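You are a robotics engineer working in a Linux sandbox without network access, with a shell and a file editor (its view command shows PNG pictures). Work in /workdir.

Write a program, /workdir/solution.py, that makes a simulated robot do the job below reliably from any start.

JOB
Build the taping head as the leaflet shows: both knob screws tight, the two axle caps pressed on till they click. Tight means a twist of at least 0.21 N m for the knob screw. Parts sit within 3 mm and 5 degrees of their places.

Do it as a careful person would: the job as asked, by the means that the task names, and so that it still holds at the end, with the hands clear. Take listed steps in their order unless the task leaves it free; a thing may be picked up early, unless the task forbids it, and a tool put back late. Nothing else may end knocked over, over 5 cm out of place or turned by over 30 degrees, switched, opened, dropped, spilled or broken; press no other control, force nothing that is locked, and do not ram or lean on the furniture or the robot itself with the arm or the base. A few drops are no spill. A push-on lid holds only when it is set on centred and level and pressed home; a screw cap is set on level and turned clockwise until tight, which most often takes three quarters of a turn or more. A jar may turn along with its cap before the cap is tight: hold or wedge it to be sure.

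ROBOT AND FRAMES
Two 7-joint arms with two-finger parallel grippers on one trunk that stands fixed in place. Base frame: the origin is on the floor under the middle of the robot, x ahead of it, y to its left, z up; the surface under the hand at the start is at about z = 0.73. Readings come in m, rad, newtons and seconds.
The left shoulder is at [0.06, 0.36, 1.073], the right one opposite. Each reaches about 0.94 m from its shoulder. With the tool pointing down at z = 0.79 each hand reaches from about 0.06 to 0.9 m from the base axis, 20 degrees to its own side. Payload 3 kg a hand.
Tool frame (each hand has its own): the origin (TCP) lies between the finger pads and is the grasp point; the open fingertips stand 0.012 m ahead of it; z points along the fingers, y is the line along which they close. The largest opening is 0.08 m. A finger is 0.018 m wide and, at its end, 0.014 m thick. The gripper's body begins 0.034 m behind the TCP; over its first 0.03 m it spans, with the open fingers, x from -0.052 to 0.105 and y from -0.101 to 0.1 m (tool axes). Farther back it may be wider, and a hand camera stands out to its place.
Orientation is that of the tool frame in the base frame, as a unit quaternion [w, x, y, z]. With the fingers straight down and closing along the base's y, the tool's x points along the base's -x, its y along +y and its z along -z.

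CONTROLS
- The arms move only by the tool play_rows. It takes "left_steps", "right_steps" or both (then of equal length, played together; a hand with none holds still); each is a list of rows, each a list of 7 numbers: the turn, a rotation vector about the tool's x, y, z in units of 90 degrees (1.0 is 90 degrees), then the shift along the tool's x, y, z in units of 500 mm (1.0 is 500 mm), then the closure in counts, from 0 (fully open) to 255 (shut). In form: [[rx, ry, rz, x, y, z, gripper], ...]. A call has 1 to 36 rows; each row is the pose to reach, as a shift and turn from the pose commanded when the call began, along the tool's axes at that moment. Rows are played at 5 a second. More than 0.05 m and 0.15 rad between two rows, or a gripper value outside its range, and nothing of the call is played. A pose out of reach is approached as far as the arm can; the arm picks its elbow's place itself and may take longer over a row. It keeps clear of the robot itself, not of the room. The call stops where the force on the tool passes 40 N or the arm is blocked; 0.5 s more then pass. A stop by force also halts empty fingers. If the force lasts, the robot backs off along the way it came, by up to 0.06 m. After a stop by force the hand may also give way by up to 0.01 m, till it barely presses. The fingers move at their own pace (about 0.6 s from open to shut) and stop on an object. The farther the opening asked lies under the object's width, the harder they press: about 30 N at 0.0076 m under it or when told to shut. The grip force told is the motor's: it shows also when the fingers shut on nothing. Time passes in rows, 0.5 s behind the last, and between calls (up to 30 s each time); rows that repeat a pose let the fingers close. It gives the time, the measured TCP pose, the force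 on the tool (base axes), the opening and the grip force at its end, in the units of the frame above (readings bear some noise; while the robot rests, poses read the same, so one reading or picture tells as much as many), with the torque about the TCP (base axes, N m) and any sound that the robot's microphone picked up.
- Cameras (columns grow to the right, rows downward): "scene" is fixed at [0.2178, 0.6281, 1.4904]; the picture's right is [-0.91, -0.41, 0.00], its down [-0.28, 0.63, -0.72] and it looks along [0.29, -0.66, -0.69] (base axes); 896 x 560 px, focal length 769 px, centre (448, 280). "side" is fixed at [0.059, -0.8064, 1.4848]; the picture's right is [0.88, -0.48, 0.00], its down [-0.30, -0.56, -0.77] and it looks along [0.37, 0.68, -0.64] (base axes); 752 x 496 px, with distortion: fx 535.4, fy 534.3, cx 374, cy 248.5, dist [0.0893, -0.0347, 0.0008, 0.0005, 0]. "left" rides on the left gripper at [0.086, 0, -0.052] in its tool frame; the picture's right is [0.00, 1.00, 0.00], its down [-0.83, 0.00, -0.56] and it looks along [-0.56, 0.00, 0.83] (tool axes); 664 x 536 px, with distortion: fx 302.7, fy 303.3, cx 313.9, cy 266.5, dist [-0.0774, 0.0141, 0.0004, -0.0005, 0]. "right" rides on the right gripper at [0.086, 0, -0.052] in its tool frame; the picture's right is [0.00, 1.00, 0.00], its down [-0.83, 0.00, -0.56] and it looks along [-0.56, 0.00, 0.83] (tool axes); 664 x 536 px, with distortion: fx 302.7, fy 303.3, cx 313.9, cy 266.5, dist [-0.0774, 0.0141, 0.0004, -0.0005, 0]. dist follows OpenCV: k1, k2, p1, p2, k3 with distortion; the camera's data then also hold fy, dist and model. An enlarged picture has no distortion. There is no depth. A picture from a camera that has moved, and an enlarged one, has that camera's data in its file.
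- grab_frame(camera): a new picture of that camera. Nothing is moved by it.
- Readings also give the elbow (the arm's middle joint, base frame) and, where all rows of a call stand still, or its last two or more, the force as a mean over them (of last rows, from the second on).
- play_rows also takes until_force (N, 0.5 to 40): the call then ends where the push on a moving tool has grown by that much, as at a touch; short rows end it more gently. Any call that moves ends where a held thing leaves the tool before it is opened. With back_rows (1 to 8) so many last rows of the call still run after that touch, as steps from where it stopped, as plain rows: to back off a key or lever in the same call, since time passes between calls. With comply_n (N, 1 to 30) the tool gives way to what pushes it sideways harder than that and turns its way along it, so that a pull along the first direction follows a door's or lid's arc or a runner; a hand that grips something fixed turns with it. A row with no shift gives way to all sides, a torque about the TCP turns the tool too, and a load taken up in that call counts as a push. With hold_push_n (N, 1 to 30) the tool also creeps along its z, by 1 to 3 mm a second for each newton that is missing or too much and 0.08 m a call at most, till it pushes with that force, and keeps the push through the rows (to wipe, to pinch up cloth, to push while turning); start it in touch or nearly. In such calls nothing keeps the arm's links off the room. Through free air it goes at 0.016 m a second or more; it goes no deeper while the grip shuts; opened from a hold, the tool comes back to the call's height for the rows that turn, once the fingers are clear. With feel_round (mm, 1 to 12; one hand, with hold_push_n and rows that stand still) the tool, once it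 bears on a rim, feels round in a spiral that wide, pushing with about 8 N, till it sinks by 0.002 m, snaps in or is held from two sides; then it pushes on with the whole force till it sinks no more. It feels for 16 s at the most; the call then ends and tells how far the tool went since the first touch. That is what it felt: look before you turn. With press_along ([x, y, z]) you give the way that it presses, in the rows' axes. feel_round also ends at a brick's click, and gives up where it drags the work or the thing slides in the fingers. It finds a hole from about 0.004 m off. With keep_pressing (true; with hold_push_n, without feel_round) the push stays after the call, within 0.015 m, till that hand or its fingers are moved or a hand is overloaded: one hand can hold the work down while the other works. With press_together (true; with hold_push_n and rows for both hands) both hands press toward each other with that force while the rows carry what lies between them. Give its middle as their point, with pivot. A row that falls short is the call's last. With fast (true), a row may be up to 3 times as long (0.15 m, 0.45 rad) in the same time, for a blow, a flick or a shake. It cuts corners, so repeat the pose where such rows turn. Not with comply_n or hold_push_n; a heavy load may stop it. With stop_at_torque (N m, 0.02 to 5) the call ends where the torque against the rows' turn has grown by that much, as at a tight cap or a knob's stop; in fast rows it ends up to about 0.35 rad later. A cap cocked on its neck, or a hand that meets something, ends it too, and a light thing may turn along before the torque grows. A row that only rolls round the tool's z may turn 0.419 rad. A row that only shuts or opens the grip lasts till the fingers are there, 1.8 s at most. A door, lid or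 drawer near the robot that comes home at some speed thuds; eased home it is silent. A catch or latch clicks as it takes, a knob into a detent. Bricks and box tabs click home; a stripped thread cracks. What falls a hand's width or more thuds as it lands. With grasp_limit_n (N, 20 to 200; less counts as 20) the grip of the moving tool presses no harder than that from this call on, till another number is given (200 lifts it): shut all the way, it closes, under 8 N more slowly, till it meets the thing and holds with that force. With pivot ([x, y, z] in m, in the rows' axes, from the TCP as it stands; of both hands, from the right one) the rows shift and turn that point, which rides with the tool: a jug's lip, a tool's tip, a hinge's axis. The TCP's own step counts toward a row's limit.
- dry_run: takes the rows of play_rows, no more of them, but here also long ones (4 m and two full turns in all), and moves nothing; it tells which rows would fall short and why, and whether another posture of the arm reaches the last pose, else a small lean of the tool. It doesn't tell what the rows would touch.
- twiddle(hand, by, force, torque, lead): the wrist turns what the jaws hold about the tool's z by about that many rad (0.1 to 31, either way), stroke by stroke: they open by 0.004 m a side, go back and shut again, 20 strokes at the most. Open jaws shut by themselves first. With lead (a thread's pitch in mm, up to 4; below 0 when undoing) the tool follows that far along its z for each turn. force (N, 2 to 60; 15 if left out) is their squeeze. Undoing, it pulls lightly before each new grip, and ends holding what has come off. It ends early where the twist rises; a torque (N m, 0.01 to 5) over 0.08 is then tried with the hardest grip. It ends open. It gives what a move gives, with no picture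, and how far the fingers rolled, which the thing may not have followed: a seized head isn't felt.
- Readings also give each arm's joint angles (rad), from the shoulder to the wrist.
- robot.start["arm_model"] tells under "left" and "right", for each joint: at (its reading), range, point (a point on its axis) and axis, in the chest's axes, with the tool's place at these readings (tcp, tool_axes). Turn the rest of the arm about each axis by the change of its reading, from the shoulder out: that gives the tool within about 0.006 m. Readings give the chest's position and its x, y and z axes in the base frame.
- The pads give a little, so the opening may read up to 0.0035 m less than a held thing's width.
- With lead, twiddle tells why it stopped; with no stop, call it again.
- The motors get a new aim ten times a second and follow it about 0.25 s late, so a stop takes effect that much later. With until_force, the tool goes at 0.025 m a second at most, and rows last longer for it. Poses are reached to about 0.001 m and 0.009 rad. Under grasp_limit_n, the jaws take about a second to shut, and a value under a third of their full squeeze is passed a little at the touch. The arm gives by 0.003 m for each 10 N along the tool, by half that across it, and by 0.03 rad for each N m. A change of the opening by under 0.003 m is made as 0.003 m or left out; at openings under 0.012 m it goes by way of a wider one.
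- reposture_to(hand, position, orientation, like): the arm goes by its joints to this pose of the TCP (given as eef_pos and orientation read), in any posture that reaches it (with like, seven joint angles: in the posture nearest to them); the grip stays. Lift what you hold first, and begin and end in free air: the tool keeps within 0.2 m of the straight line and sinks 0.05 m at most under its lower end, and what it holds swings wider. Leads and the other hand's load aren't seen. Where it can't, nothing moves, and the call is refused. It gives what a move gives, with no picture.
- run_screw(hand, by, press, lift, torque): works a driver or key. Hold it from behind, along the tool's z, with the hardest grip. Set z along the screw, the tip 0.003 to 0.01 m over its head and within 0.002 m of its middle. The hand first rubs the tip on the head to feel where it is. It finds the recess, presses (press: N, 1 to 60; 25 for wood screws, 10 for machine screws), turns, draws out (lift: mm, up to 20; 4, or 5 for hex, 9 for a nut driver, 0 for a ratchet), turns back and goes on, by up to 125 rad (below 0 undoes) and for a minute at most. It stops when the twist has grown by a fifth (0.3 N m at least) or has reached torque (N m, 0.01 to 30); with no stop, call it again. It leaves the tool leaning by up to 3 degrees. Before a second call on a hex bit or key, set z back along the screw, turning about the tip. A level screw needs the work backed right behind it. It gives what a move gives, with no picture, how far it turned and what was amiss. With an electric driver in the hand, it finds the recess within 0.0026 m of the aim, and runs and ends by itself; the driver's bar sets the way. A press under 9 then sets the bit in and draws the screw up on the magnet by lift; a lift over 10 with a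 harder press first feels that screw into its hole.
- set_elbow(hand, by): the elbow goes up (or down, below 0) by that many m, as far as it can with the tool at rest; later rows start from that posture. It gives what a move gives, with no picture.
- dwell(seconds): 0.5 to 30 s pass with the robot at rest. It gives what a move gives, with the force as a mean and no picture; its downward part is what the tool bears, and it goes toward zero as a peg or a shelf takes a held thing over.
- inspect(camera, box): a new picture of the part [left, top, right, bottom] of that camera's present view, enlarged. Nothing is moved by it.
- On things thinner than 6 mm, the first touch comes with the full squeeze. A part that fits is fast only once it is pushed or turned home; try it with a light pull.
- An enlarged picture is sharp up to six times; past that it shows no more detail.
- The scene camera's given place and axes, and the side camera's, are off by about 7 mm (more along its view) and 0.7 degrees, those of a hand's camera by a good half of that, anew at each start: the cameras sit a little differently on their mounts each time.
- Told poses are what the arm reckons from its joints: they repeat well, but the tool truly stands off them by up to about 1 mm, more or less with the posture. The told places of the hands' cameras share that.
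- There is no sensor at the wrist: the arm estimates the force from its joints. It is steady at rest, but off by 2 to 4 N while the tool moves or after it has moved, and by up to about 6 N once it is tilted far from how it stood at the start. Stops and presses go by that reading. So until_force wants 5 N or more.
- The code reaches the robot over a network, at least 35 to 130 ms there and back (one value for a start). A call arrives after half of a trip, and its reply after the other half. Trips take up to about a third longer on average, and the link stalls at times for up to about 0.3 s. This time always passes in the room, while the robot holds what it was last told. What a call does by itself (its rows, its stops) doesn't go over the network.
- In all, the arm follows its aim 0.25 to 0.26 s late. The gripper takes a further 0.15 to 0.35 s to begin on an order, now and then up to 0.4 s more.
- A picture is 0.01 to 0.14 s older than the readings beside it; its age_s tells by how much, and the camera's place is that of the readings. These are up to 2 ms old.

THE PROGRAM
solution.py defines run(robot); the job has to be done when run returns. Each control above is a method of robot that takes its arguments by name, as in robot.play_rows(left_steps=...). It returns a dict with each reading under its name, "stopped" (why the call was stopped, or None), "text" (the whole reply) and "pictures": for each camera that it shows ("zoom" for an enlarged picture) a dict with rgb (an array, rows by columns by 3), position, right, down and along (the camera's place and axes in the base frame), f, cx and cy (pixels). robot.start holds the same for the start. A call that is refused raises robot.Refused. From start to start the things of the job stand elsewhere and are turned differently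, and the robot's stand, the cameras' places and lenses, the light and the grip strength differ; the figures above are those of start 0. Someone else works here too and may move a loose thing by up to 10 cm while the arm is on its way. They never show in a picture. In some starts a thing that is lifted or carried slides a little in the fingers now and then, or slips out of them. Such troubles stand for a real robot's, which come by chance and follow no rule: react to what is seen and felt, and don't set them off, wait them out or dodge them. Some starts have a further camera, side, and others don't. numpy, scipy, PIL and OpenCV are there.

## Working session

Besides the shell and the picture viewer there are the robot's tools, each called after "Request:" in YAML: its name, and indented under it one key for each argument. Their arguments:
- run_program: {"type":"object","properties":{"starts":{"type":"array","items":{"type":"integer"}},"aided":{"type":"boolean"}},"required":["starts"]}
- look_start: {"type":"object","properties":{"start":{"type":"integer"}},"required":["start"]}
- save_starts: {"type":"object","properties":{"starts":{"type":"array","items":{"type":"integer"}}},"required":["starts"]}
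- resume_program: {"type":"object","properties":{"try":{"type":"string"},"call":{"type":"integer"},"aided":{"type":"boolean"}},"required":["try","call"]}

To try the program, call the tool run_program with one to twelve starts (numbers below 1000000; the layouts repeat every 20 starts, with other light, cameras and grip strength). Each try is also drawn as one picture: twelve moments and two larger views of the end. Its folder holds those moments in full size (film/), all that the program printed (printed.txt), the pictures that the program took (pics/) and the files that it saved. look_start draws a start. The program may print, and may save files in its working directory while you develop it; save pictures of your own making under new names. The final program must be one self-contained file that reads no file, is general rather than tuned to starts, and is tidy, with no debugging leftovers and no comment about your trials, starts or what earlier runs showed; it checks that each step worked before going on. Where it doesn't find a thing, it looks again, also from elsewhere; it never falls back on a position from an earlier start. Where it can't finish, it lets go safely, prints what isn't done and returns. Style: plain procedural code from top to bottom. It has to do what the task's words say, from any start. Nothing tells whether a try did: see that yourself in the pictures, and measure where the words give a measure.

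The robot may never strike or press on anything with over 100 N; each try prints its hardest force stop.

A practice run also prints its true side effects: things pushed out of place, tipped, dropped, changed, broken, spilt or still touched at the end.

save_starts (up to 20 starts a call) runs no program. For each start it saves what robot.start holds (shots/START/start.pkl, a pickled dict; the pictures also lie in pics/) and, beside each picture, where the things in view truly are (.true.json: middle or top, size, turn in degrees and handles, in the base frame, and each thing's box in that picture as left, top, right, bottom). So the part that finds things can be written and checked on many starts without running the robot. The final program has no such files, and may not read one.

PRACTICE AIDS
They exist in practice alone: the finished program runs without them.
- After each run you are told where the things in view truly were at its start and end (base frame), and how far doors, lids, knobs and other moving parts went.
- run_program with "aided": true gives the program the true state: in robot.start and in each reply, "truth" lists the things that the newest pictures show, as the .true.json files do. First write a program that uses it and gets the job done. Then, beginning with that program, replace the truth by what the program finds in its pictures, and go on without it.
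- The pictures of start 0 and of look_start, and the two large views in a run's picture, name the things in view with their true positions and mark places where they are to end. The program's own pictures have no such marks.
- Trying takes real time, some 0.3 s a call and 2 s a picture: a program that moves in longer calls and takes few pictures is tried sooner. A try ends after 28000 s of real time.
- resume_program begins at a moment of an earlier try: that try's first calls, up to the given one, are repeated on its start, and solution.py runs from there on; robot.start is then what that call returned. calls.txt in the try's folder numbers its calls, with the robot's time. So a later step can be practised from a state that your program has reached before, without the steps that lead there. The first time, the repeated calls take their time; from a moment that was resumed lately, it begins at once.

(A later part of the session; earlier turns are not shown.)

```bash
cd /workdir && ls && wc -l src/* solution.py && ls tries 2>/dev/null | tail -30
```

```text
dev
pics
runs
shots
solution.py
src
start0
   286 src/10_base.py
   190 src/20_vision.py
   206 src/25_find.py
   207 src/30_motion.py
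   253 src/40_plan.py
   170 src/50_search.py
   174 src/60_handle.py
   137 src/70_job.py
  1623 solution.py
  3246 total
```

```bash
cd /workdir && cat src/10_base.py src/20_vision.py
```

```text
"""Builds the taping head of the leaflet.

The parts are found and measured by fitting edge models to the pictures of the
hand cameras. Every part is looked at before it is taken, again in the fingers
over its seat, and once more after it has been let go.
Poses are 4 x 4 matrices in metres; the models are written in millimetres.
"""
import itertools
import re

import cv2
import numpy as np
from scipy.optimize import least_squares
from scipy.spatial import cKDTree
from scipy.spatial.transform import Rotation

MM = 0.001
DEG = np.pi / 180
TABLE_Z = 0.73
HANDS = ("left", "right")
UP = np.array([0.0, 0.0, 1.0])


# ---------------------------------------------------------------- geometry

def pose(position=(0, 0, 0), rotation=np.eye(3)):
    T = np.eye(4)
    T[:3, :3] = rotation
    T[:3, 3] = position
    return T


def turn(axes, angles):
    return Rotation.from_euler(axes, angles).as_matrix()


def twist(x):
    return pose(x[:3], Rotation.from_rotvec(x[3:]).as_matrix())


def untwist(T):
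    return np.r_[T[:3, 3], Rotation.from_matrix(T[:3, :3]).as_rotvec()]


def inv(T):
    return pose(-T[:3, :3].T @ T[:3, 3], T[:3, :3].T)


def carry(T, points):
    return np.asarray(points, float) @ T[:3, :3].T + T[:3, 3]


def raised(T, height):
    return pose(height * UP) @ T


def norm(a):
    return np.linalg.norm(a, axis=-1)


def unit(a):
    return a / np.maximum(norm(a), 1e-12)[..., None]


def wrap(angle):
    return (angle + np.pi) % (2 * np.pi) - np.pi


def heading(vector):
    return np.arctan2(vector[..., 1], vector[..., 0])


def lean(T):
    """Angle between the z axis of a pose and the vertical, up or down."""
    return np.arccos(np.minimum(1.0, np.abs(T[..., 2, 2])))


def pointing(yaw, tilt=0.0):
    """Tool rotation with the fingers down; a positive tilt lifts the camera."""
    return turn("ZY", [yaw, np.pi + tilt])


# ------------------------------------------------------------------ models
# A piece is (edges, planes). A row of edges holds a point, the edge's
# direction, the normals of the two faces that meet there, and its type.

SMOOTH, CREASE, BORE = 0, 1, 2


def circle(radius, z, at=(0, 0), sides=32):
    a = np.arange(sides) * 2 * np.pi / sides
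    return np.c_[at[0] + radius * np.cos(a), at[1] + radius * np.sin(a), np.full(sides, z)]


def rounded(length, width, radius, z, at=(0, 0), steps=4):
    corners = []
    for k, (sx, sy) in enumerate([(1, 1), (-1, 1), (-1, -1), (1, -1)]):
        a = np.linspace(k, k + 1, steps) * np.pi / 2
        corners.append(np.c_[at[0] + sx * (length / 2 - radius) + radius * np.cos(a),
                             at[1] + sy * (width / 2 - radius) + radius * np.sin(a), np.full(steps, z)])
    return np.vstack(corners)


def edge_points(a, b, face_a, face_b, step):
    a, b, face_a, face_b = (q.reshape(-1, 3) for q in (a, b, face_a, face_b))
    counts = np.maximum(1, np.round(norm(b - a) / step)).astype(int)
    i = np.repeat(np.arange(len(a)), counts)
    along = np.concatenate([(np.arange(n) + 0.5) / n for n in counts])[:, None]
    kind = np.where((face_a * face_b).sum(1) < np.cos(40 * DEG), CREASE, SMOOTH)
    return np.c_[a[i] + along * (b - a)[i], unit(b - a)[i], face_a[i], face_b[i], kind[i]]


def solid(rings, step=3.0):
    """Convex body through level rings of points, from bottom to top."""
    rings = np.array(rings, float)
    following = np.roll(rings, -1, 1)
    sides = unit(np.cross(following[:-1] - rings[:-1], rings[1:] - rings[:-1]))
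    lid = np.broadcast_to(UP, sides[:1].shape)
    faces = np.concatenate([-lid, sides, lid])
    edges = np.vstack([edge_points(rings, following, faces[:-1], faces[1:], step),
                       edge_points(rings[:-1], rings[1:], np.roll(sides, 1, 1), sides, step)])
    offsets = np.r_[(sides * rings[:-1]).sum(2).ravel(), -rings[0, 0, 2], rings[-1, 0, 2]]
    return edges, np.c_[np.vstack([sides.reshape(-1, 3), -UP, UP]), offsets]


def lathe(profile, at=(0, 0), sides=32, step=3.0):
    return solid([circle(r, z, at, sides) for r, z in profile], step)


def slab(length, width, radius, bottom, top, at=(0, 0), step=4.0):
    return solid([rounded(length, width, radius, z, at) for z in (bottom, top)], step)


def bore(radius, z, at=(0, 0), facing=1):
    points = circle(radius, z, at, 20)
    normal = np.broadcast_to(facing * UP, points.shape)
    along = unit(np.cross(UP, points - [*at, z]))
    return np.c_[points, along, normal, normal, np.full(len(points), BORE)], None


def tube(radius, height, hole):
    profile = [(radius - 0.8, 0), (radius, 0.8), (radius, height - 0.8), (radius - 0.8, height)]
    return [lathe(profile), bore(hole, height - 1.5), bore(hole, 1.5, facing=-1)]


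def skin(edges, planes):
    """Points all over a piece: its edges, and a grid on its top face."""
    low, high = edges[:, :3].min(0), edges[:, :3].max(0)
    x, y = np.meshgrid(np.arange(low[0], high[0], 8.0), np.arange(low[1], high[1], 8.0))
    grid = np.c_[x.ravel(), y.ravel(), np.full(x.size, high[2])]
    grid = grid[(grid @ planes[:, :3].T <= planes[:, 3] + 0.01).all(1)]
    points = np.vstack([edges[:, :3], grid])
    return points[np.unique(np.round(points / 4), axis=0, return_index=True)[1]]


def bounded(edges, planes, points):
    low, high = edges[:, :3].min(0), edges[:, :3].max(0)
    return {"edges": edges, "planes": planes, "skin": points, "middle": (low + high) / 2,
            "radius": norm(edges[:, :3] - (low + high) / 2).max(), "height": high[2]}


def model(*pieces):
    edges = np.vstack([e for e, _ in pieces])
    edges[:, :3] *= MM
    bodies = [(e, p) for e, p in pieces if p is not None]
    return bounded(edges, [p * [1, 1, 1, MM] for _, p in bodies], np.vstack([skin(e, p) for e, p in bodies]) * MM)


def joined(base, part, shift):
    """One model of two, with the second one shifted. The room under it, out of reach from above, counts as filled."""
    edges = part["edges"] + np.r_[shift, np.zeros(10)]
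    planes = [np.c_[p[:, :3], p[:, 3] + p[:, :3] @ shift] for p in part["planes"]]
    foot = part["skin"][part["skin"][:, 2] < MM] + shift
    skirt = [foot - depth * UP for depth in np.arange(0.012, shift[2] - 0.01, 0.012)]
    return bounded(np.vstack([base["edges"], edges]), base["planes"] + planes,
                   np.vstack([base["skin"], part["skin"] + shift, *skirt]))


GUIDE_PINS = [(-88, 42), (-12, 44), (-56, -6)]
CHUTE_PINS = [(-20, -46), (16, -46)]
PRESS_PIN = (44, 10)
WIPER_PIN = (92, -38)
PINS = GUIDE_PINS + CHUTE_PINS + [PRESS_PIN, WIPER_PIN]
POSTS = [(-98, -48), (98, 48)]
BLOCK_HOLES = [(-32, 0), (32, 0)]
HANDLE = (-10, -2)
DECK, POST_TOP, PIN_TOP, PLATE_TOP, BLOCK_TOP = 12, 79.5, 95, 85, 30
SHANK = 12
CHUTE_OUTLINE = [(-29, -9), (29, -9)] + [(x, 12 - 9.6 * (x / 29) ** 2) for x in np.linspace(29, -29, 9)]

MODELS = {
    "frame": model(slab(230, 130, 12, 4, DECK),
                   *[lathe([(4, DECK), (4, PIN_TOP - 1.6), (2.4, PIN_TOP)], p, 16, 6) for p in PINS],
                   *[lathe([(7, DECK), (7, POST_TOP)], p, 24, 6) for p in POSTS]),
    "plate": model(slab(230, 130, 12, 0, 5), slab(44, 16, 3, 5, 30, HANDLE, 3),
                   *[bore(4.9, 5, p) for p in PINS + POSTS]),
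    "block": model(slab(108, 44, 4, 0, BLOCK_TOP), *[bore(4.7, BLOCK_TOP - 1, p) for p in BLOCK_HOLES]),
    "easel": model(slab(293, 412, 1, -12, 0, step=8)),
    "guide": model(*tube(12, 66, 4.4)),
    "wiper": model(*tube(17, 66, 4.4)),
    "press": model(*tube(24, 57, 8.4)),
    "sleeve": model(*tube(11, 68, 7.45)),
    "lower bush": model(lathe([(14.2, 0), (15, 0.8), (15, 4.2), (14.2, 5)]),
                        lathe([(7.9, 5), (7.9, 17.2), (7.1, 18)]), bore(4.4, 16.8), bore(4.4, 1.2, facing=-1)),
    "upper bush": model(lathe([(14.2, 13), (15, 13.8), (15, 17.2), (14.2, 18)]),
                        lathe([(7.1, 0), (7.9, 0.8), (7.9, 13)]), bore(4.4, 16.8), bore(4.4, 1.2, facing=-1)),
    "chute": model(solid([np.c_[CHUTE_OUTLINE, np.full(11, z)] for z in (0, 66)]),
                   *[bore(4.45, z, (x, 0), f) for x in (-18, 18) for z, f in ((64.7, 1), (1.3, -1))]),
    "screw": model(lathe([(3.6, 0), (3.6, SHANK)], sides=16, step=2), lathe([(8, SHANK), (8, 21.5)], step=2),
                   lathe([(12.3, 21.5), (13.8, 23), (13.8, 33.5), (12.3, 35)], step=2)),
    "cap": model(lathe([(9, 0), (9, 13), (6, 16)], step=2)),
}

NAMES = {"head": "head frame", "plate": "cover plate", "block": "screw block", "guide": "guide roller",
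         "wiper": "wiper roller", "press": "press roller", "sleeve": "spacer sleeve", "chute": "tape chute",
         "lower bush": "lower flanged bush", "upper bush": "upper flanged bush", "screw": "knob screw",
         "cap": "axle cap", "easel": "leaflet"}

# Boxes that enclose the hand, in its tool frame: low corner, high corner.
HAND_BOXES = [((-21, -102, -128), (21, 102, -34)),
              ((-53, -18, -82), (-21, 18, -42)),
              ((73, -16, -84), (108, 16, -47)),
              ((21, -8, -100), (80, 8, -64)),
              ((-46, -46, -160), (46, 46, -95)),
              ((-56, -56, -290), (56, 56, -150))]
FINGER_BOXES = [((-9, 0, -10), (9, 15, 12)), ((-10, 3, -18), (10, 21, -10)), ((-11, 8, -34), (11, 27, -18))]


def hand_boxes(opening):
    """Low and high corners of the six finger boxes and of the hand's other boxes."""
    finger = np.array(FINGER_BOXES) * MM + [0, opening / 2, 0]
    return np.concatenate([finger, np.sort(finger * [1, -1, 1], axis=1), np.array(HAND_BOXES) * MM])


# ------------------------------------------------------------------- state

ARMS = {}      # per hand: tool pose, opening, camera mount, what it holds and how
THINGS = []    # per thing: kind and pose; a fitted part becomes a piece of the head
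SOUNDS = []    # what the microphone has picked up
MISSES = []    # hands and tool poses at which the arm has fallen short
TABLE = {}     # the area of the table that things may be put down on


class Trouble(Exception):
    """The job cannot go on."""


def things(kind):
    return [thing for thing in THINGS if thing["kind"] == kind]


def without(*left_out):
    return [thing for thing in THINGS if not any(thing is other for other in left_out)]


def head():
    return things("head")[0]


def is_covered():
    """Whether the plate, whose handle stands over the pins, is on the head."""
    return bool(MODELS["head"]["height"] > (PIN_TOP + 10) * MM)


def follow():
    """Lets held things follow the hand."""
    for arm in ARMS.values():
        if arm["held"]:
            arm["held"]["T"] = arm["tool"] @ inv(arm["grip"])


def skin_of(thing):
    return carry(thing["T"], MODELS[thing["kind"]]["skin"])


def middle(thing):
    return carry(thing["T"], MODELS[thing["kind"]]["middle"])


def tilt_of(T):
    """Degrees by which a thing is tipped from standing upright."""
    return np.arccos(np.clip(T[2, 2], -1, 1)) / DEG


def upright(T):
    return tilt_of(T) < 20


# ---------------------------------------------------------------- pictures

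CAMERA_ON_TOOL = pose([0.0864, 0, -0.0528], turn("YZ", [-34.216 * DEG, np.pi / 2]))


def told_tool(picture):
    axes = Rotation.from_matrix(np.array([picture["right"], picture["down"], picture["along"]]).T)
    return pose(picture["position"], axes.as_matrix()) @ inv(CAMERA_ON_TOOL)


def intrinsics(picture):
    return np.array([[picture["f"], 0, picture["cx"] - 0.5],
                     [0, picture.get("fy", picture["f"]), picture["cy"] - 0.5], [0, 0, 1]])


def make_view(hand, picture, opening):
    K, image = intrinsics(picture), picture["rgb"]
    if picture.get("dist") is not None:
        image = cv2.undistort(image, K, np.asarray(picture["dist"], float))
    image = cv2.GaussianBlur(image.astype(np.float32), (0, 0), 0.8)
    grain = np.median(norm(image[::4, 2::4] - image[::4, :-2:4])) / 2
    return {"hand": hand, "image": image, "K": K, "tool": told_tool(picture), "opening": opening,
            "faint": max(2.5, 2.5 * grain)}


def camera(view):
    return view["tool"] @ ARMS[view["hand"]]["mount"]


def project(view, points):
    x = carry(inv(camera(view)), points) @ view["K"].T
    return x[..., :2] / np.maximum(x[..., 2:], 1e-3)


def zoom_box(hand, points, margin):
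    """Box of the hand camera's picture that holds these points with a margin round them."""
    arm = ARMS[hand]
    x = carry(inv(arm["tool"] @ arm["mount"]), points)
    x[:, 2] = np.maximum(x[:, 2], 0.03)
    x[:, :2] = np.clip(x[:, :2], -1.3 * x[:, 2:], 1.3 * x[:, 2:])
    uv = cv2.projectPoints(x, np.zeros(3), np.zeros(3), arm["K"], arm["dist"])[0][:, 0]
    size = arm["size"]
    low, high = np.clip(uv.min(0), 0, size), np.clip(uv.max(0), 0, size)
    extent = high - low + 2 * margin * arm["K"][0, 0] / x[:, 2].mean()
    half = size / 2 * np.clip((extent / size).max(), 1 / 6, 1)
    centre = np.clip((low + high) / 2, half, size - half)
    return [int(v) for v in (*(centre - half), *(centre + half))]


def look(robot, hand, points=None, margin=0.012):
    """A picture from the hand's camera, enlarged on the points if any are given."""
    arm = ARMS[hand]
    if points is None:
        picture = robot.grab_frame(camera=hand)["pictures"][hand]
    else:
        picture = robot.inspect(camera=hand, box=zoom_box(hand, points, margin))["pictures"]["zoom"]
    view = make_view(hand, picture, arm["opening"])
    arm["trim"] = inv(arm["told"]) @ view["tool"]
    arm["tool"] = view["tool"]
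    follow()
    if arm["held"]:
        view["load"] = arm["held"], dict(arm["held"])
    return view


# ------------------------------------------------------------ edge fitting

def behind(points, eye, bodies, slack=0.3 * MM):
    """Which points are hidden from the eye by one of the convex bodies."""
    hidden = np.zeros(len(points), bool)
    for planes in bodies:
        a = points @ planes[:, :3].T - planes[:, 3] + slack
        b = planes[:, :3] @ eye - planes[:, 3] + slack
        t = a / np.where(a == b, 1e-12, a - b)
        enter = np.where((a > 0) & (b <= 0), t, 0).max(1)
        leave = np.where((a <= 0) & (b > 0), t, 1).min(1)
        hidden |= (enter < leave) & ~((a > 0) & (b > 0)).any(1)
    return hidden


def covered(points, view, others):
    """Which points the fingers or other things hide, or the picture leaves out."""
    eye = camera(view)[:3, 3]
    uv = project(view, points)
    hidden = ((uv < 6) | (uv > np.array(view["image"].shape[1::-1]) - 7)).any(1)
    boxes = [np.c_[np.vstack([-np.eye(3), np.eye(3)]), np.r_[-low, high]]
             for low, high in hand_boxes(view["opening"])[:7]]
    back = inv(view["tool"])
    hidden |= behind(carry(back, points), carry(back, eye), boxes, -0.5 * MM)
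    rays = unit(points - eye)
    held, as_held = view.get("load", (None, None))
    for thing in (as_held if other is held else other for other in others):
        shape, back = MODELS[thing["kind"]], inv(thing["T"])
        near = np.nonzero(~hidden & (norm(np.cross(rays, middle(thing) - eye)) < shape["radius"]))[0]
        if len(near):
            hidden[near] = behind(carry(back, points[near]), carry(back, eye), shape["planes"], -0.2 * MM)
    return hidden


def visible_edges(kind, T, view, others):
    shape = MODELS[kind]
    edges = shape["edges"]
    eye = carry(inv(T), camera(view)[:3, 3])
    rays = eye - edges[:, :3]
    front_a, front_b = (edges[:, 6:9] * rays).sum(1) > 0, (edges[:, 9:12] * rays).sum(1) > 0
    keep = (front_a != front_b) | (front_a & front_b & (edges[:, 12] != SMOOTH))
    edges, rays = edges[keep], unit(rays[keep])
    lifted = edges[:, :3] + 0.004 * rays * (edges[:, 12:] == BORE)
    keep = ~behind(lifted, eye, shape["planes"])
    keep[keep] = ~covered(carry(T, lifted[keep]), view, others)
    return edges[keep]


def find_edges(view, points, directions, reach):
    """Searches the picture across model edges.

    Gives, for each point, the direction in space across its edge, how far that
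    way the picture's edge lies, its strength, and the size of a pixel there.
    """
    C = camera(view)
    uv = project(view, points)
    along = unit(project(view, points + 1e-4 * directions) - uv)
    across = along[:, ::-1] * [1, -1]
    normal = unit(np.cross(points - C[:3, 3], directions))
    gain = ((project(view, points + 1e-4 * normal) - uv) * across).sum(1) / 1e-4
    span = max(1.5, reach * np.median(np.abs(gain)))
    steps = np.arange(-np.ceil(1.5 * span) - 1, np.ceil(1.5 * span) + 1.1, 0.5)
    line = uv[:, None] + steps[None, :, None] * across[:, None]
    profile = sum(cv2.remap(view["image"], (line + k * along[:, None]).astype(np.float32), None,
                            cv2.INTER_LINEAR, borderMode=cv2.BORDER_REPLICATE) for k in (-1.5, 0, 1.5)) / 3
    slope = norm(profile[:, 2:] - profile[:, :-2])
    before, here, after, steps = slope[:, :-2], slope[:, 1:-1], slope[:, 2:], steps[2:-2]
    peaks = (here >= after) & (here > before) & (here > view["faint"])
    merit = peaks * np.sqrt(here) * np.exp(-0.5 * (steps / span) ** 2)
    best = np.arange(len(points)), merit.argmax(1)
    bend = np.minimum(before[best] - 2 * here[best] + after[best], -1e-6)
    shift = steps[best[1]] + 0.5 * np.clip(0.5 * (before[best] - after[best]) / bend, -1, 1)
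    return normal, shift / gain, here[best] * peaks[best] / view["faint"], 1 / np.abs(gain)


def measure(T, edges, views, reach):
    """find_edges over several views, with the points in front."""
    found = []
    for view, e in zip(views, edges):
        if len(e):
            points = carry(T, e[:, :3])
            found.append((points, *find_edges(view, points, e[:, 3:6] @ T[:3, :3].T, reach)))
    return [np.concatenate(column) for column in zip(*found)]


def support(kind, T, views, others=()):
    """Share of the model's visible edge points that the pictures show; a few points count for little."""
    edges = [visible_edges(kind, T, view, others) for view in views]
    count = sum(len(e) for e in edges)
    if not count:
        return 0.0
    _, _, offset, strength, pixel = measure(T, edges, views, 0.4 * MM)
    return np.sum((strength > 0) & (np.abs(offset) < np.maximum(0.5 * MM, 0.9 * pixel))) / max(count, 35)


def fit(kind, start, views, freedom, reach, others=(), axes=np.eye(3)):
    """Pose that lays the model's edges on the pictures', and its support.

    freedom: how far the pose may stray from the start, along and about the
    axes, in mm and degrees. reach: how far off the edges are first sought, in mm.
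    """
    freedom = np.asarray(freedom, float) * np.repeat([MM, DEG], 3)
    pivot = pose(carry(start, MODELS[kind]["middle"]), axes)
    x, T = np.zeros(6), start
    for reach in np.geomspace(reach, 0.5, int(2.5 * np.log(reach / 0.5)) + 2) * MM:
        edges = [visible_edges(kind, T, view, others) for view in views]
        if sum(len(e) for e in edges) < 8:
            return T, 0.0
        points, normal, offset, strength, pixel = measure(T, edges, views, reach)
        arms = points - carry(T, MODELS[kind]["middle"])
        J = np.c_[normal @ axes, np.cross(arms, normal) @ axes] * freedom
        sigma = np.maximum(0.5 * pixel, max(0.12 * MM, 0.4 * reach))
        step = np.zeros(6)
        for _ in range(6):
            weight = np.minimum(strength / 4, 1) / (sigma ** 2 + (offset - J @ step) ** 2) / 4
            step = np.linalg.solve(J.T @ (J * weight[:, None]) + np.eye(6), J.T @ (weight * offset) - x)
        x = x + step
        T = pivot @ twist(x * freedom) @ inv(pivot) @ start
    return T, support(kind, T, views, others)


def clearest(fits):
    return max(fits, key=lambda result: result[1])
```

```bash
cd /workdir && cat src/25_find.py src/30_motion.py
```

```text
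# ------------------------------------------------------------ finding things

HUES = {"red": (4, 12), "orange": (32, 8), "yellow": (46, 6), "green": (139, 25), "blue": (227, 20)}
CELL = 2 * MM
TABLE_AREA = np.array([[0.14, -0.80], [1.10, 0.70]])

# The ways each kind can rest: its tilt, its spin about its own axis, the colour and outline
# of the patch that marks it from above, and in how many ways it may be turned for one such patch.
RESTS = {
    "head": [(0, 0, "blue", rounded(230, 130, 12, DECK), 2), (0, 0, "black", rounded(44, 16, 3, 110, HANDLE), 2)],
    "block": [(0, 0, "black", rounded(108, 44, 4, BLOCK_TOP), 1)],
    "plate": [(0, 0, "black", rounded(44, 16, 3, 30, HANDLE), 2)],
    "press": [(0, 0, "black", circle(24, 57), 1), (90, 0, "black", rounded(57, 48, 1, 24), 4)],
    "wiper": [(0, 0, "red", circle(17, 66), 1), (90, 0, "red", rounded(66, 34, 1, 17), 1)],
    "chute": [(0, 0, "green", rounded(58, 18, 4, 66), 2), (90, 0, "green", rounded(66, 18, 4, 55), 2),
              *[(90, spin, "green", rounded(66, 58, 1, 12), 4) for spin in (90, -90)]],
    "sleeve": [(0, 0, "dark", circle(7.5, 67), 1), (90, 0, "light", rounded(66, 12, 1, 20), 1)],
    "guide": [(0, 0, "dark", circle(4.5, 65), 1), (90, 0, "light", rounded(66, 22, 1, 14), 1)],
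    "upper bush": [(0, 0, "orange", circle(15, 18), 1), (61.5, 0, "orange", circle(12, 12), 8),
                   (180, 0, "orange", circle(15, 5), 1)],
    "lower bush": [(0, 0, "orange", circle(15, 5), 1), (118.5, 0, "orange", circle(12, 12), 8),
                   (180, 0, "orange", circle(15, 18), 1)],
    "screw": [(65.5, 0, "red", circle(13, 16, (9, 0)), 8), (90, 0, "red", circle(12, 14, (11, 0)), 8),
              (180, 0, "red", circle(14, 10), 1)],
    "cap": [(0, 0, "yellow", circle(9, 12), 1), (90, 0, "yellow", circle(9, 9), 8), (180, 0, "yellow", circle(9, 12), 1)],
}


def resting(kind, tilt, position, yaw, spin=0, level=TABLE_Z):
    """Pose of a thing that rests on a level face with this tilt."""
    shape, R = MODELS[kind], turn("YZ", [tilt * DEG, spin * DEG])
    shift = -R[:, 2] * shape["middle"][2]
    shift[2] = -(shape["edges"][:, :3] @ R[2]).min() if tilt else 0
    return pose([*position[:2], level], turn("z", yaw)) @ pose(shift, R)


def colour_map(view, colour):
    """How much each pixel has the colour, judged against the table's grey."""
    if "hsv" not in view:
        pixels = view["image"][:340:4, ::4].reshape(-1, 3)
        order = np.argsort(pixels.sum(1))
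        grey = np.median(pixels[order[len(order) // 2:len(order) * 4 // 5]], axis=0)
        view["hsv"] = cv2.split(cv2.cvtColor(view["image"] / np.maximum(grey, 1), cv2.COLOR_RGB2HSV))
    hue, saturation, value = view["hsv"]
    vivid = np.clip((saturation - 0.25) / 0.2, 0, 1)
    if colour == "black":
        return np.clip((0.72 - value) / 0.27, 0, 1) * (1 - vivid)
    if colour == "dark":
        return np.clip(1.2 - value, 0, 1) * (1 - 0.5 * vivid)
    if colour == "light":
        return np.clip((value - 0.8) / 0.4, 0, 1) * (1 - vivid)
    if colour == "print":
        lines = cv2.morphologyEx(value, cv2.MORPH_BLACKHAT, np.ones((7, 7), np.uint8)) > 0.06
        return np.minimum(3 * cv2.blur(lines.astype(np.float32), (9, 9)), 1) * (1 - vivid)
    centre, width = HUES[colour]
    return vivid * np.exp(-(((hue - centre + 180) % 360 - 180) / width) ** 4)


def plan_view(views, colour, height, area, others):
    """Map of a colour on a level plane, as the mean over the views that see each cell."""
    size = tuple(int(n) for n in (area[1] - area[0]) / CELL)
    x, y = np.meshgrid(*(np.linspace(a, b, n // 3) for a, b, n in zip(*area, size)))
    grid = np.c_[x.ravel(), y.ravel(), np.full(x.size, height)]
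    plane = np.array([[CELL, 0, area[0, 0]], [0, CELL, area[0, 1]], [0, 0, height], [0, 0, 1]])
    total = weights = np.zeros(size[::-1], np.float32)
    for view in views:
        seen = ~covered(grid, view, others) / norm(grid - camera(view)[:3, 3]) ** 2
        weight = cv2.resize(seen.reshape(x.shape).astype(np.float32), size)
        warp = view["K"] @ inv(camera(view))[:3] @ plane
        total = total + weight * cv2.warpPerspective(colour_map(view, colour), warp, size,
                                                     flags=cv2.INTER_LINEAR | cv2.WARP_INVERSE_MAP)
        weights = weights + weight
    return total / np.maximum(weights, 3)


def disc(radius):
    return cv2.getStructuringElement(cv2.MORPH_ELLIPSE, (2 * radius + 1,) * 2)


def template(outline, yaw):
    """Weights that reward a colour inside an outline and punish it just outside."""
    corners = (outline * MM @ turn("z", yaw).T)[:, :2] / CELL
    rim = int(np.clip(np.abs(corners).max() / 8, 3, 12))
    half = int(np.abs(corners).max()) + rim + 2
    inside = cv2.fillConvexPoly(np.zeros((2 * half + 1,) * 2, np.uint8), np.int32((corners + half) * 16), 1, shift=4)
    around = cv2.dilate(inside, disc(rim)) - inside
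    return np.float32(inside / inside.sum() - around / around.sum())


def guesses(kind, rest, views, level, area, others, count):
    """The places where the patch of a resting thing shows best: its match, and poses to try."""
    tilt, spin, colour, outline, ways = rest
    centre = outline.mean(0)
    radii = norm(outline - centre)
    plan = plan_view(views, colour, level + centre[2] * MM, area, others)
    if colour == "dark":
        plan = cv2.morphologyEx(plan, cv2.MORPH_TOPHAT, disc(int(radii.max() * MM / CELL) + 3))
    yaws = np.arange(0, np.pi, min(15 * DEG, 6 / radii.max())) if np.ptp(radii) > 0.1 else [0.0]
    best, which = np.zeros_like(plan), np.zeros(plan.shape, int)
    for k, yaw in enumerate(yaws):
        match = cv2.filter2D(plan, -1, template(outline - centre, yaw), borderType=cv2.BORDER_CONSTANT)
        best, which = np.maximum(best, match), np.where(match > best, k, which)
    for _ in range(count):
        _, match, _, cell = cv2.minMaxLoc(best)
        if match < (0.35 if colour in HUES else 0.2):
            return
        turns = yaws[which[cell[::-1]]] + np.arange(ways) * 2 * np.pi / ways
        patch = area[0] + CELL * np.array(cell)
        yield match, [resting(kind, tilt, patch - (turn("z", a) @ centre)[:2] * MM, a, spin, level) for a in turns]
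        cv2.circle(best, cell, int(radii.max() * MM / CELL) + 4, 0, -1)


def best_views(views, point, count=4):
    """The views that show a point from nearest by."""
    seeing = [v for v in views if not covered(point[None], v, [])[0]]
    return sorted(seeing, key=lambda v: norm(camera(v)[:3, 3] - point))[:count]


def overlap(a, b):
    """Whether two things would stand in one another."""
    for first, second in ((a, b), (b, a)):
        points = carry(inv(second["T"]), skin_of(first))
        for planes in MODELS[second["kind"]]["planes"]:
            if ((points @ planes[:, :3].T - planes[:, 3]).max(1) < -2.5 * MM).any():
                return True
    return False


def is_in_the_open(thing):
    """Whether a thing is not under or behind the easel."""
    places = [carry(inv(easel["T"]), middle(thing)) for easel in things("easel")]
    return not any(z < 0 and abs(y) < 0.206 for _, y, z in places)


def floors(others, area):
    """Where a thing may have come to rest, as level and area: the table, and the flat tops of other things."""
    found = [(TABLE_Z, area)]
    for thing in others:
        top = {"block": BLOCK_TOP, "plate": 5, "head": PLATE_TOP if is_covered() else DECK}.get(thing["kind"])
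        points = skin_of(thing)[:, :2]
        if top and (points.max(0) > area[0]).all() and (points.min(0) < area[1]).all():
            found.append((TABLE_Z + top * MM, np.array([points.min(0) - 0.03, points.max(0) + 0.03])))
    return found


def find(kind, views, others, area=TABLE_AREA, fallen=False):
    """What the views show that may be a thing of this kind, the clearest first."""
    rests, places = RESTS[kind][:1], [(TABLE_Z, area)]
    if kind == "head":
        rests = [RESTS[kind][is_covered()]]
    elif fallen:
        rests, places = RESTS[kind], floors(others, area)
    found = []
    for rest, (level, area) in itertools.product(rests, places):
        for match, starts in guesses(kind, rest, views, level, area, others, 12 if level == TABLE_Z else 2):
            near = best_views(views, carry(starts[0], MODELS[kind]["middle"]))
            T, share = clearest(fit(kind, start, near, (8, 8, 1, 0.1, 0.1, 20), 6, others) for start in starts)
            found.append({"kind": kind, "T": T, "share": share, "score": share + match})
    found = [thing for thing in found if thing["share"] > 0.3 and thing["score"] > 0.7 and is_in_the_open(thing)]
    return sorted(found, key=lambda thing: -thing["score"])


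def find_easel(views):
    """The leaflet's board: the place where there is print on it and none just beside it."""
    rim = [((x, side * 206), (0, side)) for x in range(-130, 60, 20) for side in (-1, 1)]
    rim += [((-146, y), (-1, 0)) for y in range(-190, 191, 20)]
    points = np.array([[*(np.array(at) + gap * np.array(out)), 0] for gap in (-45, -22, -2, 14, 30, 50) for at, out in rim]) * MM
    signs = np.repeat([1, -1], 3 * len(rim))
    maps = [colour_map(view, "print") for view in views]
    best = np.array([0.75, 0.0, 0.0])
    for spans, count in (((0.3, 0.4, 0.5), (31, 33, 11)), ((0.025, 0.03, 0.12), (11, 13, 9))):
        xs, ys, yaws = (np.linspace(b - s, b + s, n) for b, s, n in zip(best, spans, count))
        shifts = np.array([(x, y, 0) for x in xs for y in ys])
        boards = np.concatenate([carry(resting("easel", -60, (0, 0), yaw), points) + shifts[:, None] for yaw in yaws])
        score = 0
        for view, printed in zip(views, maps):
            seen = cv2.remap(printed, project(view, boards).astype(np.float32), None, cv2.INTER_LINEAR)
            score = score + seen @ signs
        turned, shifted = divmod(score.argmax(), len(shifts))
        best = np.r_[shifts[shifted, :2], yaws[turned]]
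    T, share = fit("easel", resting("easel", -60, best[:2], best[2]), views, (8, 8, 1, 0.1, 0.1, 3), 10)
    return [{"kind": "easel", "T": T}] if share > 0.3 else []


def calibrate(hand, frame, views):
    """Finds how the camera sits on the hand from several views of the frame. Gives the misfit."""
    marks = np.array([(*p, z) for p in PINS + POSTS for z in (DECK, PIN_TOP)]) * MM
    fits = max(([fit("frame", frame["T"] @ pose(rotation=turn("z", flip)), [view], (10, 10, 10, 3, 3, 3), 12)
                 for view in views] for flip in (0, np.pi)), key=lambda found: sum(share for _, share in found))
    seen = [(view, project(view, carry(T, marks))) for view, (T, share) in zip(views, fits) if share > 0.65]
    if len(seen) < 4:
        return np.inf
    start = clearest(fits)[0]

    def misfit(x):
        ARMS[hand]["mount"], frame["T"] = CAMERA_ON_TOOL @ twist(x[:6]), start @ twist(x[6:])
        points = carry(frame["T"], marks)
        errors = [(project(view, points) - uv) * norm(points - camera(view)[:3, 3])[:, None] / view["K"][0, 0]
                  for view, uv in seen]
        level = [2 * (frame["T"][2, 3] - TABLE_Z), *(0.6 * frame["T"][:2, 2])]
        return np.r_[np.ravel(errors), level, 0.15 * x[:3], 0.06 * x[3:6]] / MM

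    errors = misfit(least_squares(misfit, np.zeros(12), x_scale=MM).x)
    return np.sqrt(np.mean(errors[:-9] ** 2)) * MM


# ------------------------------------------------------------------ motion

SHOULDER = {"left": np.array([0.06, 0.36, 1.073]), "right": np.array([0.06, -0.36, 1.073])}
SIDE = {"left": 1, "right": -1}
OTHER = {"left": "right", "right": "left"}
PARKED = {hand: pose([0.34, SIDE[hand] * 0.66, 1.04], pointing(0)) for hand in HANDS}
FULL_OPENING = 0.08
CLEAR_Z = TABLE_Z + 0.13
CORNERS = np.array(list(itertools.product((0, 1), repeat=3)))


def read_arms(reply):
    for hand, arm in ARMS.items():
        w, x, y, z = reply[hand + "_orientation"]
        arm["told"] = pose(reply[hand + "_eef_pos"], Rotation.from_quat([x, y, z, w]).as_matrix())
        arm["tool"] = arm["told"] @ arm["trim"]
        arm["opening"] = reply[hand + "_finger_gap"]
    SOUNDS.extend(re.findall(r"heard: (.*)", reply.get("text", "")))
    follow()
    return reply


def set_up(robot):
    for state in (ARMS, THINGS, SOUNDS, MISSES):
        state.clear()
    MODELS["head"] = MODELS["frame"]
    for hand in HANDS:
        picture = robot.start["pictures"][hand]
        ARMS[hand] = {"closure": 0, "mount": CAMERA_ON_TOOL, "held": None, "trim": np.eye(4),
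                      "K": intrinsics(picture), "dist": np.asarray(picture.get("dist", np.zeros(5)), float),
                      "size": np.array(picture["rgb"].shape[1::-1])}
    read_arms(robot.start)


def mid_yaw(hand, position):
    """Yaw of the tool at which the wrist stands in the middle of its range."""
    return heading(position - SHOULDER[hand]) - SIDE[hand] * 45 * DEG


def yaw_of(hand, T):
    """The tool's yaw, counted the way that the wrist can turn."""
    centre = mid_yaw(hand, T[..., :3, 3])
    return centre + wrap(heading(T[..., :2, 1]) - np.pi / 2 - centre)


def boxes_round(opening, kind, grip):
    """The boxes that enclose a hand and a thing in it."""
    load = carry(inv(grip), MODELS[kind]["skin"])
    return np.concatenate([hand_boxes(opening), [[load.min(0), load.max(0)]]])


def boxes_of(hand):
    """The boxes that enclose the hand as it is, with what it holds."""
    arm = ARMS[hand]
    return boxes_round(arm["opening"], arm["held"]["kind"], arm["grip"]) if arm["held"] else hand_boxes(arm["opening"])


def lowest(T, boxes):
    corners = (boxes[:, :1] + CORNERS * (boxes[:, 1:] - boxes[:, :1])).reshape(-1, 3)
    return (T[..., 2, :3] @ corners.T).min(-1) + T[..., 2, 3]


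def aloft(T, boxes, level=CLEAR_Z):
    """The pose over T at which all the boxes are above the level."""
    return raised(T, max(0, level - lowest(T, boxes)))


def obstacles(some):
    """Points on these things; the easel, which is less well known, is made larger."""
    points = [np.zeros((0, 3))]
    for thing in some:
        if thing["kind"] == "easel":
            points.append(carry(thing["T"], MODELS["easel"]["skin"] * [1.06, 1.08, 1] + [0, 0, 0.015]))
        else:
            points.append(skin_of(thing))
    return np.vstack(points)


def clearance(T, boxes, points, enough=0.02):
    """Distance between boxes in the frame T and the nearest of the points."""
    local = carry(inv(T), points)
    local = local[((local > boxes.min((0, 1)) - enough) & (local < boxes.max((0, 1)) + enough)).all(1)]
    outside = np.maximum(np.maximum(boxes[:, :1] - local, local - boxes[:, 1:]), 0)
    return norm(outside).min(initial=enough)


def between(A, B, step=0.03, angle=0.11):
    """Poses along the straight way from A to B, without A."""
    x = untwist(inv(A) @ B)
    n = int(max(norm(x[:3]) / step, norm(x[3:]) / angle)) + 1
    return [A @ twist(x * (i + 1) / n) for i in range(n)]


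def swing(hand, A, B):
    """Poses from A to B that turn the wrist within its range and keep off the shoulder."""
    yaws = yaw_of(hand, A), yaw_of(hand, B)
    plain = [pose(rotation=turn("z", -yaw) @ T[:3, :3]) for yaw, T in zip(yaws, (A, B))]
    nod = untwist(inv(plain[0]) @ plain[1])
    radii = [norm((T[:3, 3] - SHOULDER[hand])[:2]) for T in (A, B)]
    n = int(max(norm(B[:3, 3] - A[:3, 3]) / 0.035, np.hypot(yaws[1] - yaws[0], norm(nod)) / 0.105)) + 1
    poses = []
    for t in np.arange(1, n + 1) / n:
        position = (1 - t) * A[:3, 3] + t * B[:3, 3]
        out = (position - SHOULDER[hand])[:2]
        least = min(0.38, (1 - t) * radii[0] + t * radii[1])
        position[:2] += unit(out) * max(0, least - norm(out))
        poses.append(pose(position, turn("z", (1 - t) * yaws[0] + t * yaws[1])) @ plain[0] @ twist(t * nod))
    return poses


def rows_for(hand, poses):
    """Rows for these poses; a turn runs on past the half circle."""
    back, rows, last = inv(ARMS[hand]["tool"]), [], np.zeros(3)
    for T in poses:
        x = untwist(back @ T)
        last = min(x[3:], x[3:] - 2 * np.pi * unit(x[3:]), key=lambda turned: norm(turned - last))
        rows.append([*map(float, last / (np.pi / 2)), *map(float, x[:3] / 0.5), ARMS[hand]["closure"]])
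    return rows


def in_reach(robot, hand, stops):
    """Whether the arm can follow a way through these poses."""
    poses = []
    for A, B in zip([ARMS[hand]["tool"]] + stops, stops):
        poses += swing(hand, A, B)[::-6][::-1]
    try:
        return "every row is in reach" in robot.dry_run(**{hand + "_steps": rows_for(hand, poses)})["text"]
    except robot.Refused:
        return False


def off_by(hand, T):
    """How far the tool is from a pose; a radian counts as 0.15 m."""
    x = untwist(inv(T) @ ARMS[hand]["tool"])
    return max(norm(x[:3]), 0.15 * norm(x[3:]))


def fell_short(reply):
    return "out of reach" in reply["text"]


def play(robot, hand, poses, rest=0, **options):
    """Moves the hand through the poses, until it is stopped or falls short. Gives the last reply."""
    calls, first = [[]], ARMS[hand]["tool"]
    for T in [T for A, B in zip([first] + poses, poses) for T in between(A, B, 0.045)]:
        if len(calls[-1]) == 32 or norm(untwist(inv(first) @ T)[3:]) > 2.4:
            first = calls[-1][-1]
            calls.append([])
        calls[-1].append(T)
    calls[-1] += [calls[-1][-1]] * rest
    for call in calls:
        reply = read_arms(robot.play_rows(**{hand + "_steps": rows_for(hand, call)}, **options))
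        if reply["stopped"] or off_by(hand, call[-1]) > 0.007:
            break
    if fell_short(reply) and off_by(hand, poses[-1]) > 0.003:
        MISSES.append((hand, poses[-1]))
    return reply


def move(robot, hand, T, rest=0):
    """A short, straight move through free air."""
    return play(robot, hand, between(ARMS[hand]["tool"], T, 0.02), rest)


def feel(robot, hand, T, force=10, rest=0):
    """A slow, straight move that ends at a touch."""
    return play(robot, hand, between(ARMS[hand]["tool"], T, 0.003, 0.03), rest, until_force=force)


def set_jaws(robot, hand, opening, **options):
    ARMS[hand]["closure"] = int(round(255 * (1 - np.clip(opening / FULL_OPENING, 0, 1))))
    return play(robot, hand, [ARMS[hand]["tool"]], **options)


def travel(robot, hand, target):
    """Takes the hand up, over everything, and down to the target. Tells whether it got there."""
    start, boxes = ARMS[hand]["tool"], boxes_of(hand)
    points = obstacles(without(ARMS[hand]["held"]))
    for level in CLEAR_Z + np.arange(0, 0.25, 0.04):
        up, over = aloft(start, boxes, level), aloft(target, boxes, level)
        way = swing(hand, up, over)
        if all(clearance(T, boxes, points) > 0.012 for T in way[:-1]):
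            break
    if not in_reach(robot, hand, [up, over, target]):
        MISSES.append((hand, target))
        return False
    rise = between(start, up) + [up] if up[2, 3] > start[2, 3] else []
    sink = [over] + between(over, target) if over[2, 3] > target[2, 3] else []
    play(robot, hand, rise + way + sink, rest=3)
    return off_by(hand, target) < 0.007


def is_parked(hand):
    return off_by(hand, PARKED[hand]) < 0.03


def park(robot, hand):
    if not is_parked(hand) and not travel(robot, hand, PARKED[hand]):
        move(robot, hand, aloft(ARMS[hand]["tool"], boxes_of(hand), CLEAR_Z + 0.14))
        read_arms(robot.reposture_to(hand=hand, position=PARKED[hand][:3, 3].tolist(), orientation=[0, 0, 1, 0]))


def make_room(robot, hand):
    """Takes the other hand out of this one's way."""
    park(robot, OTHER[hand])
```

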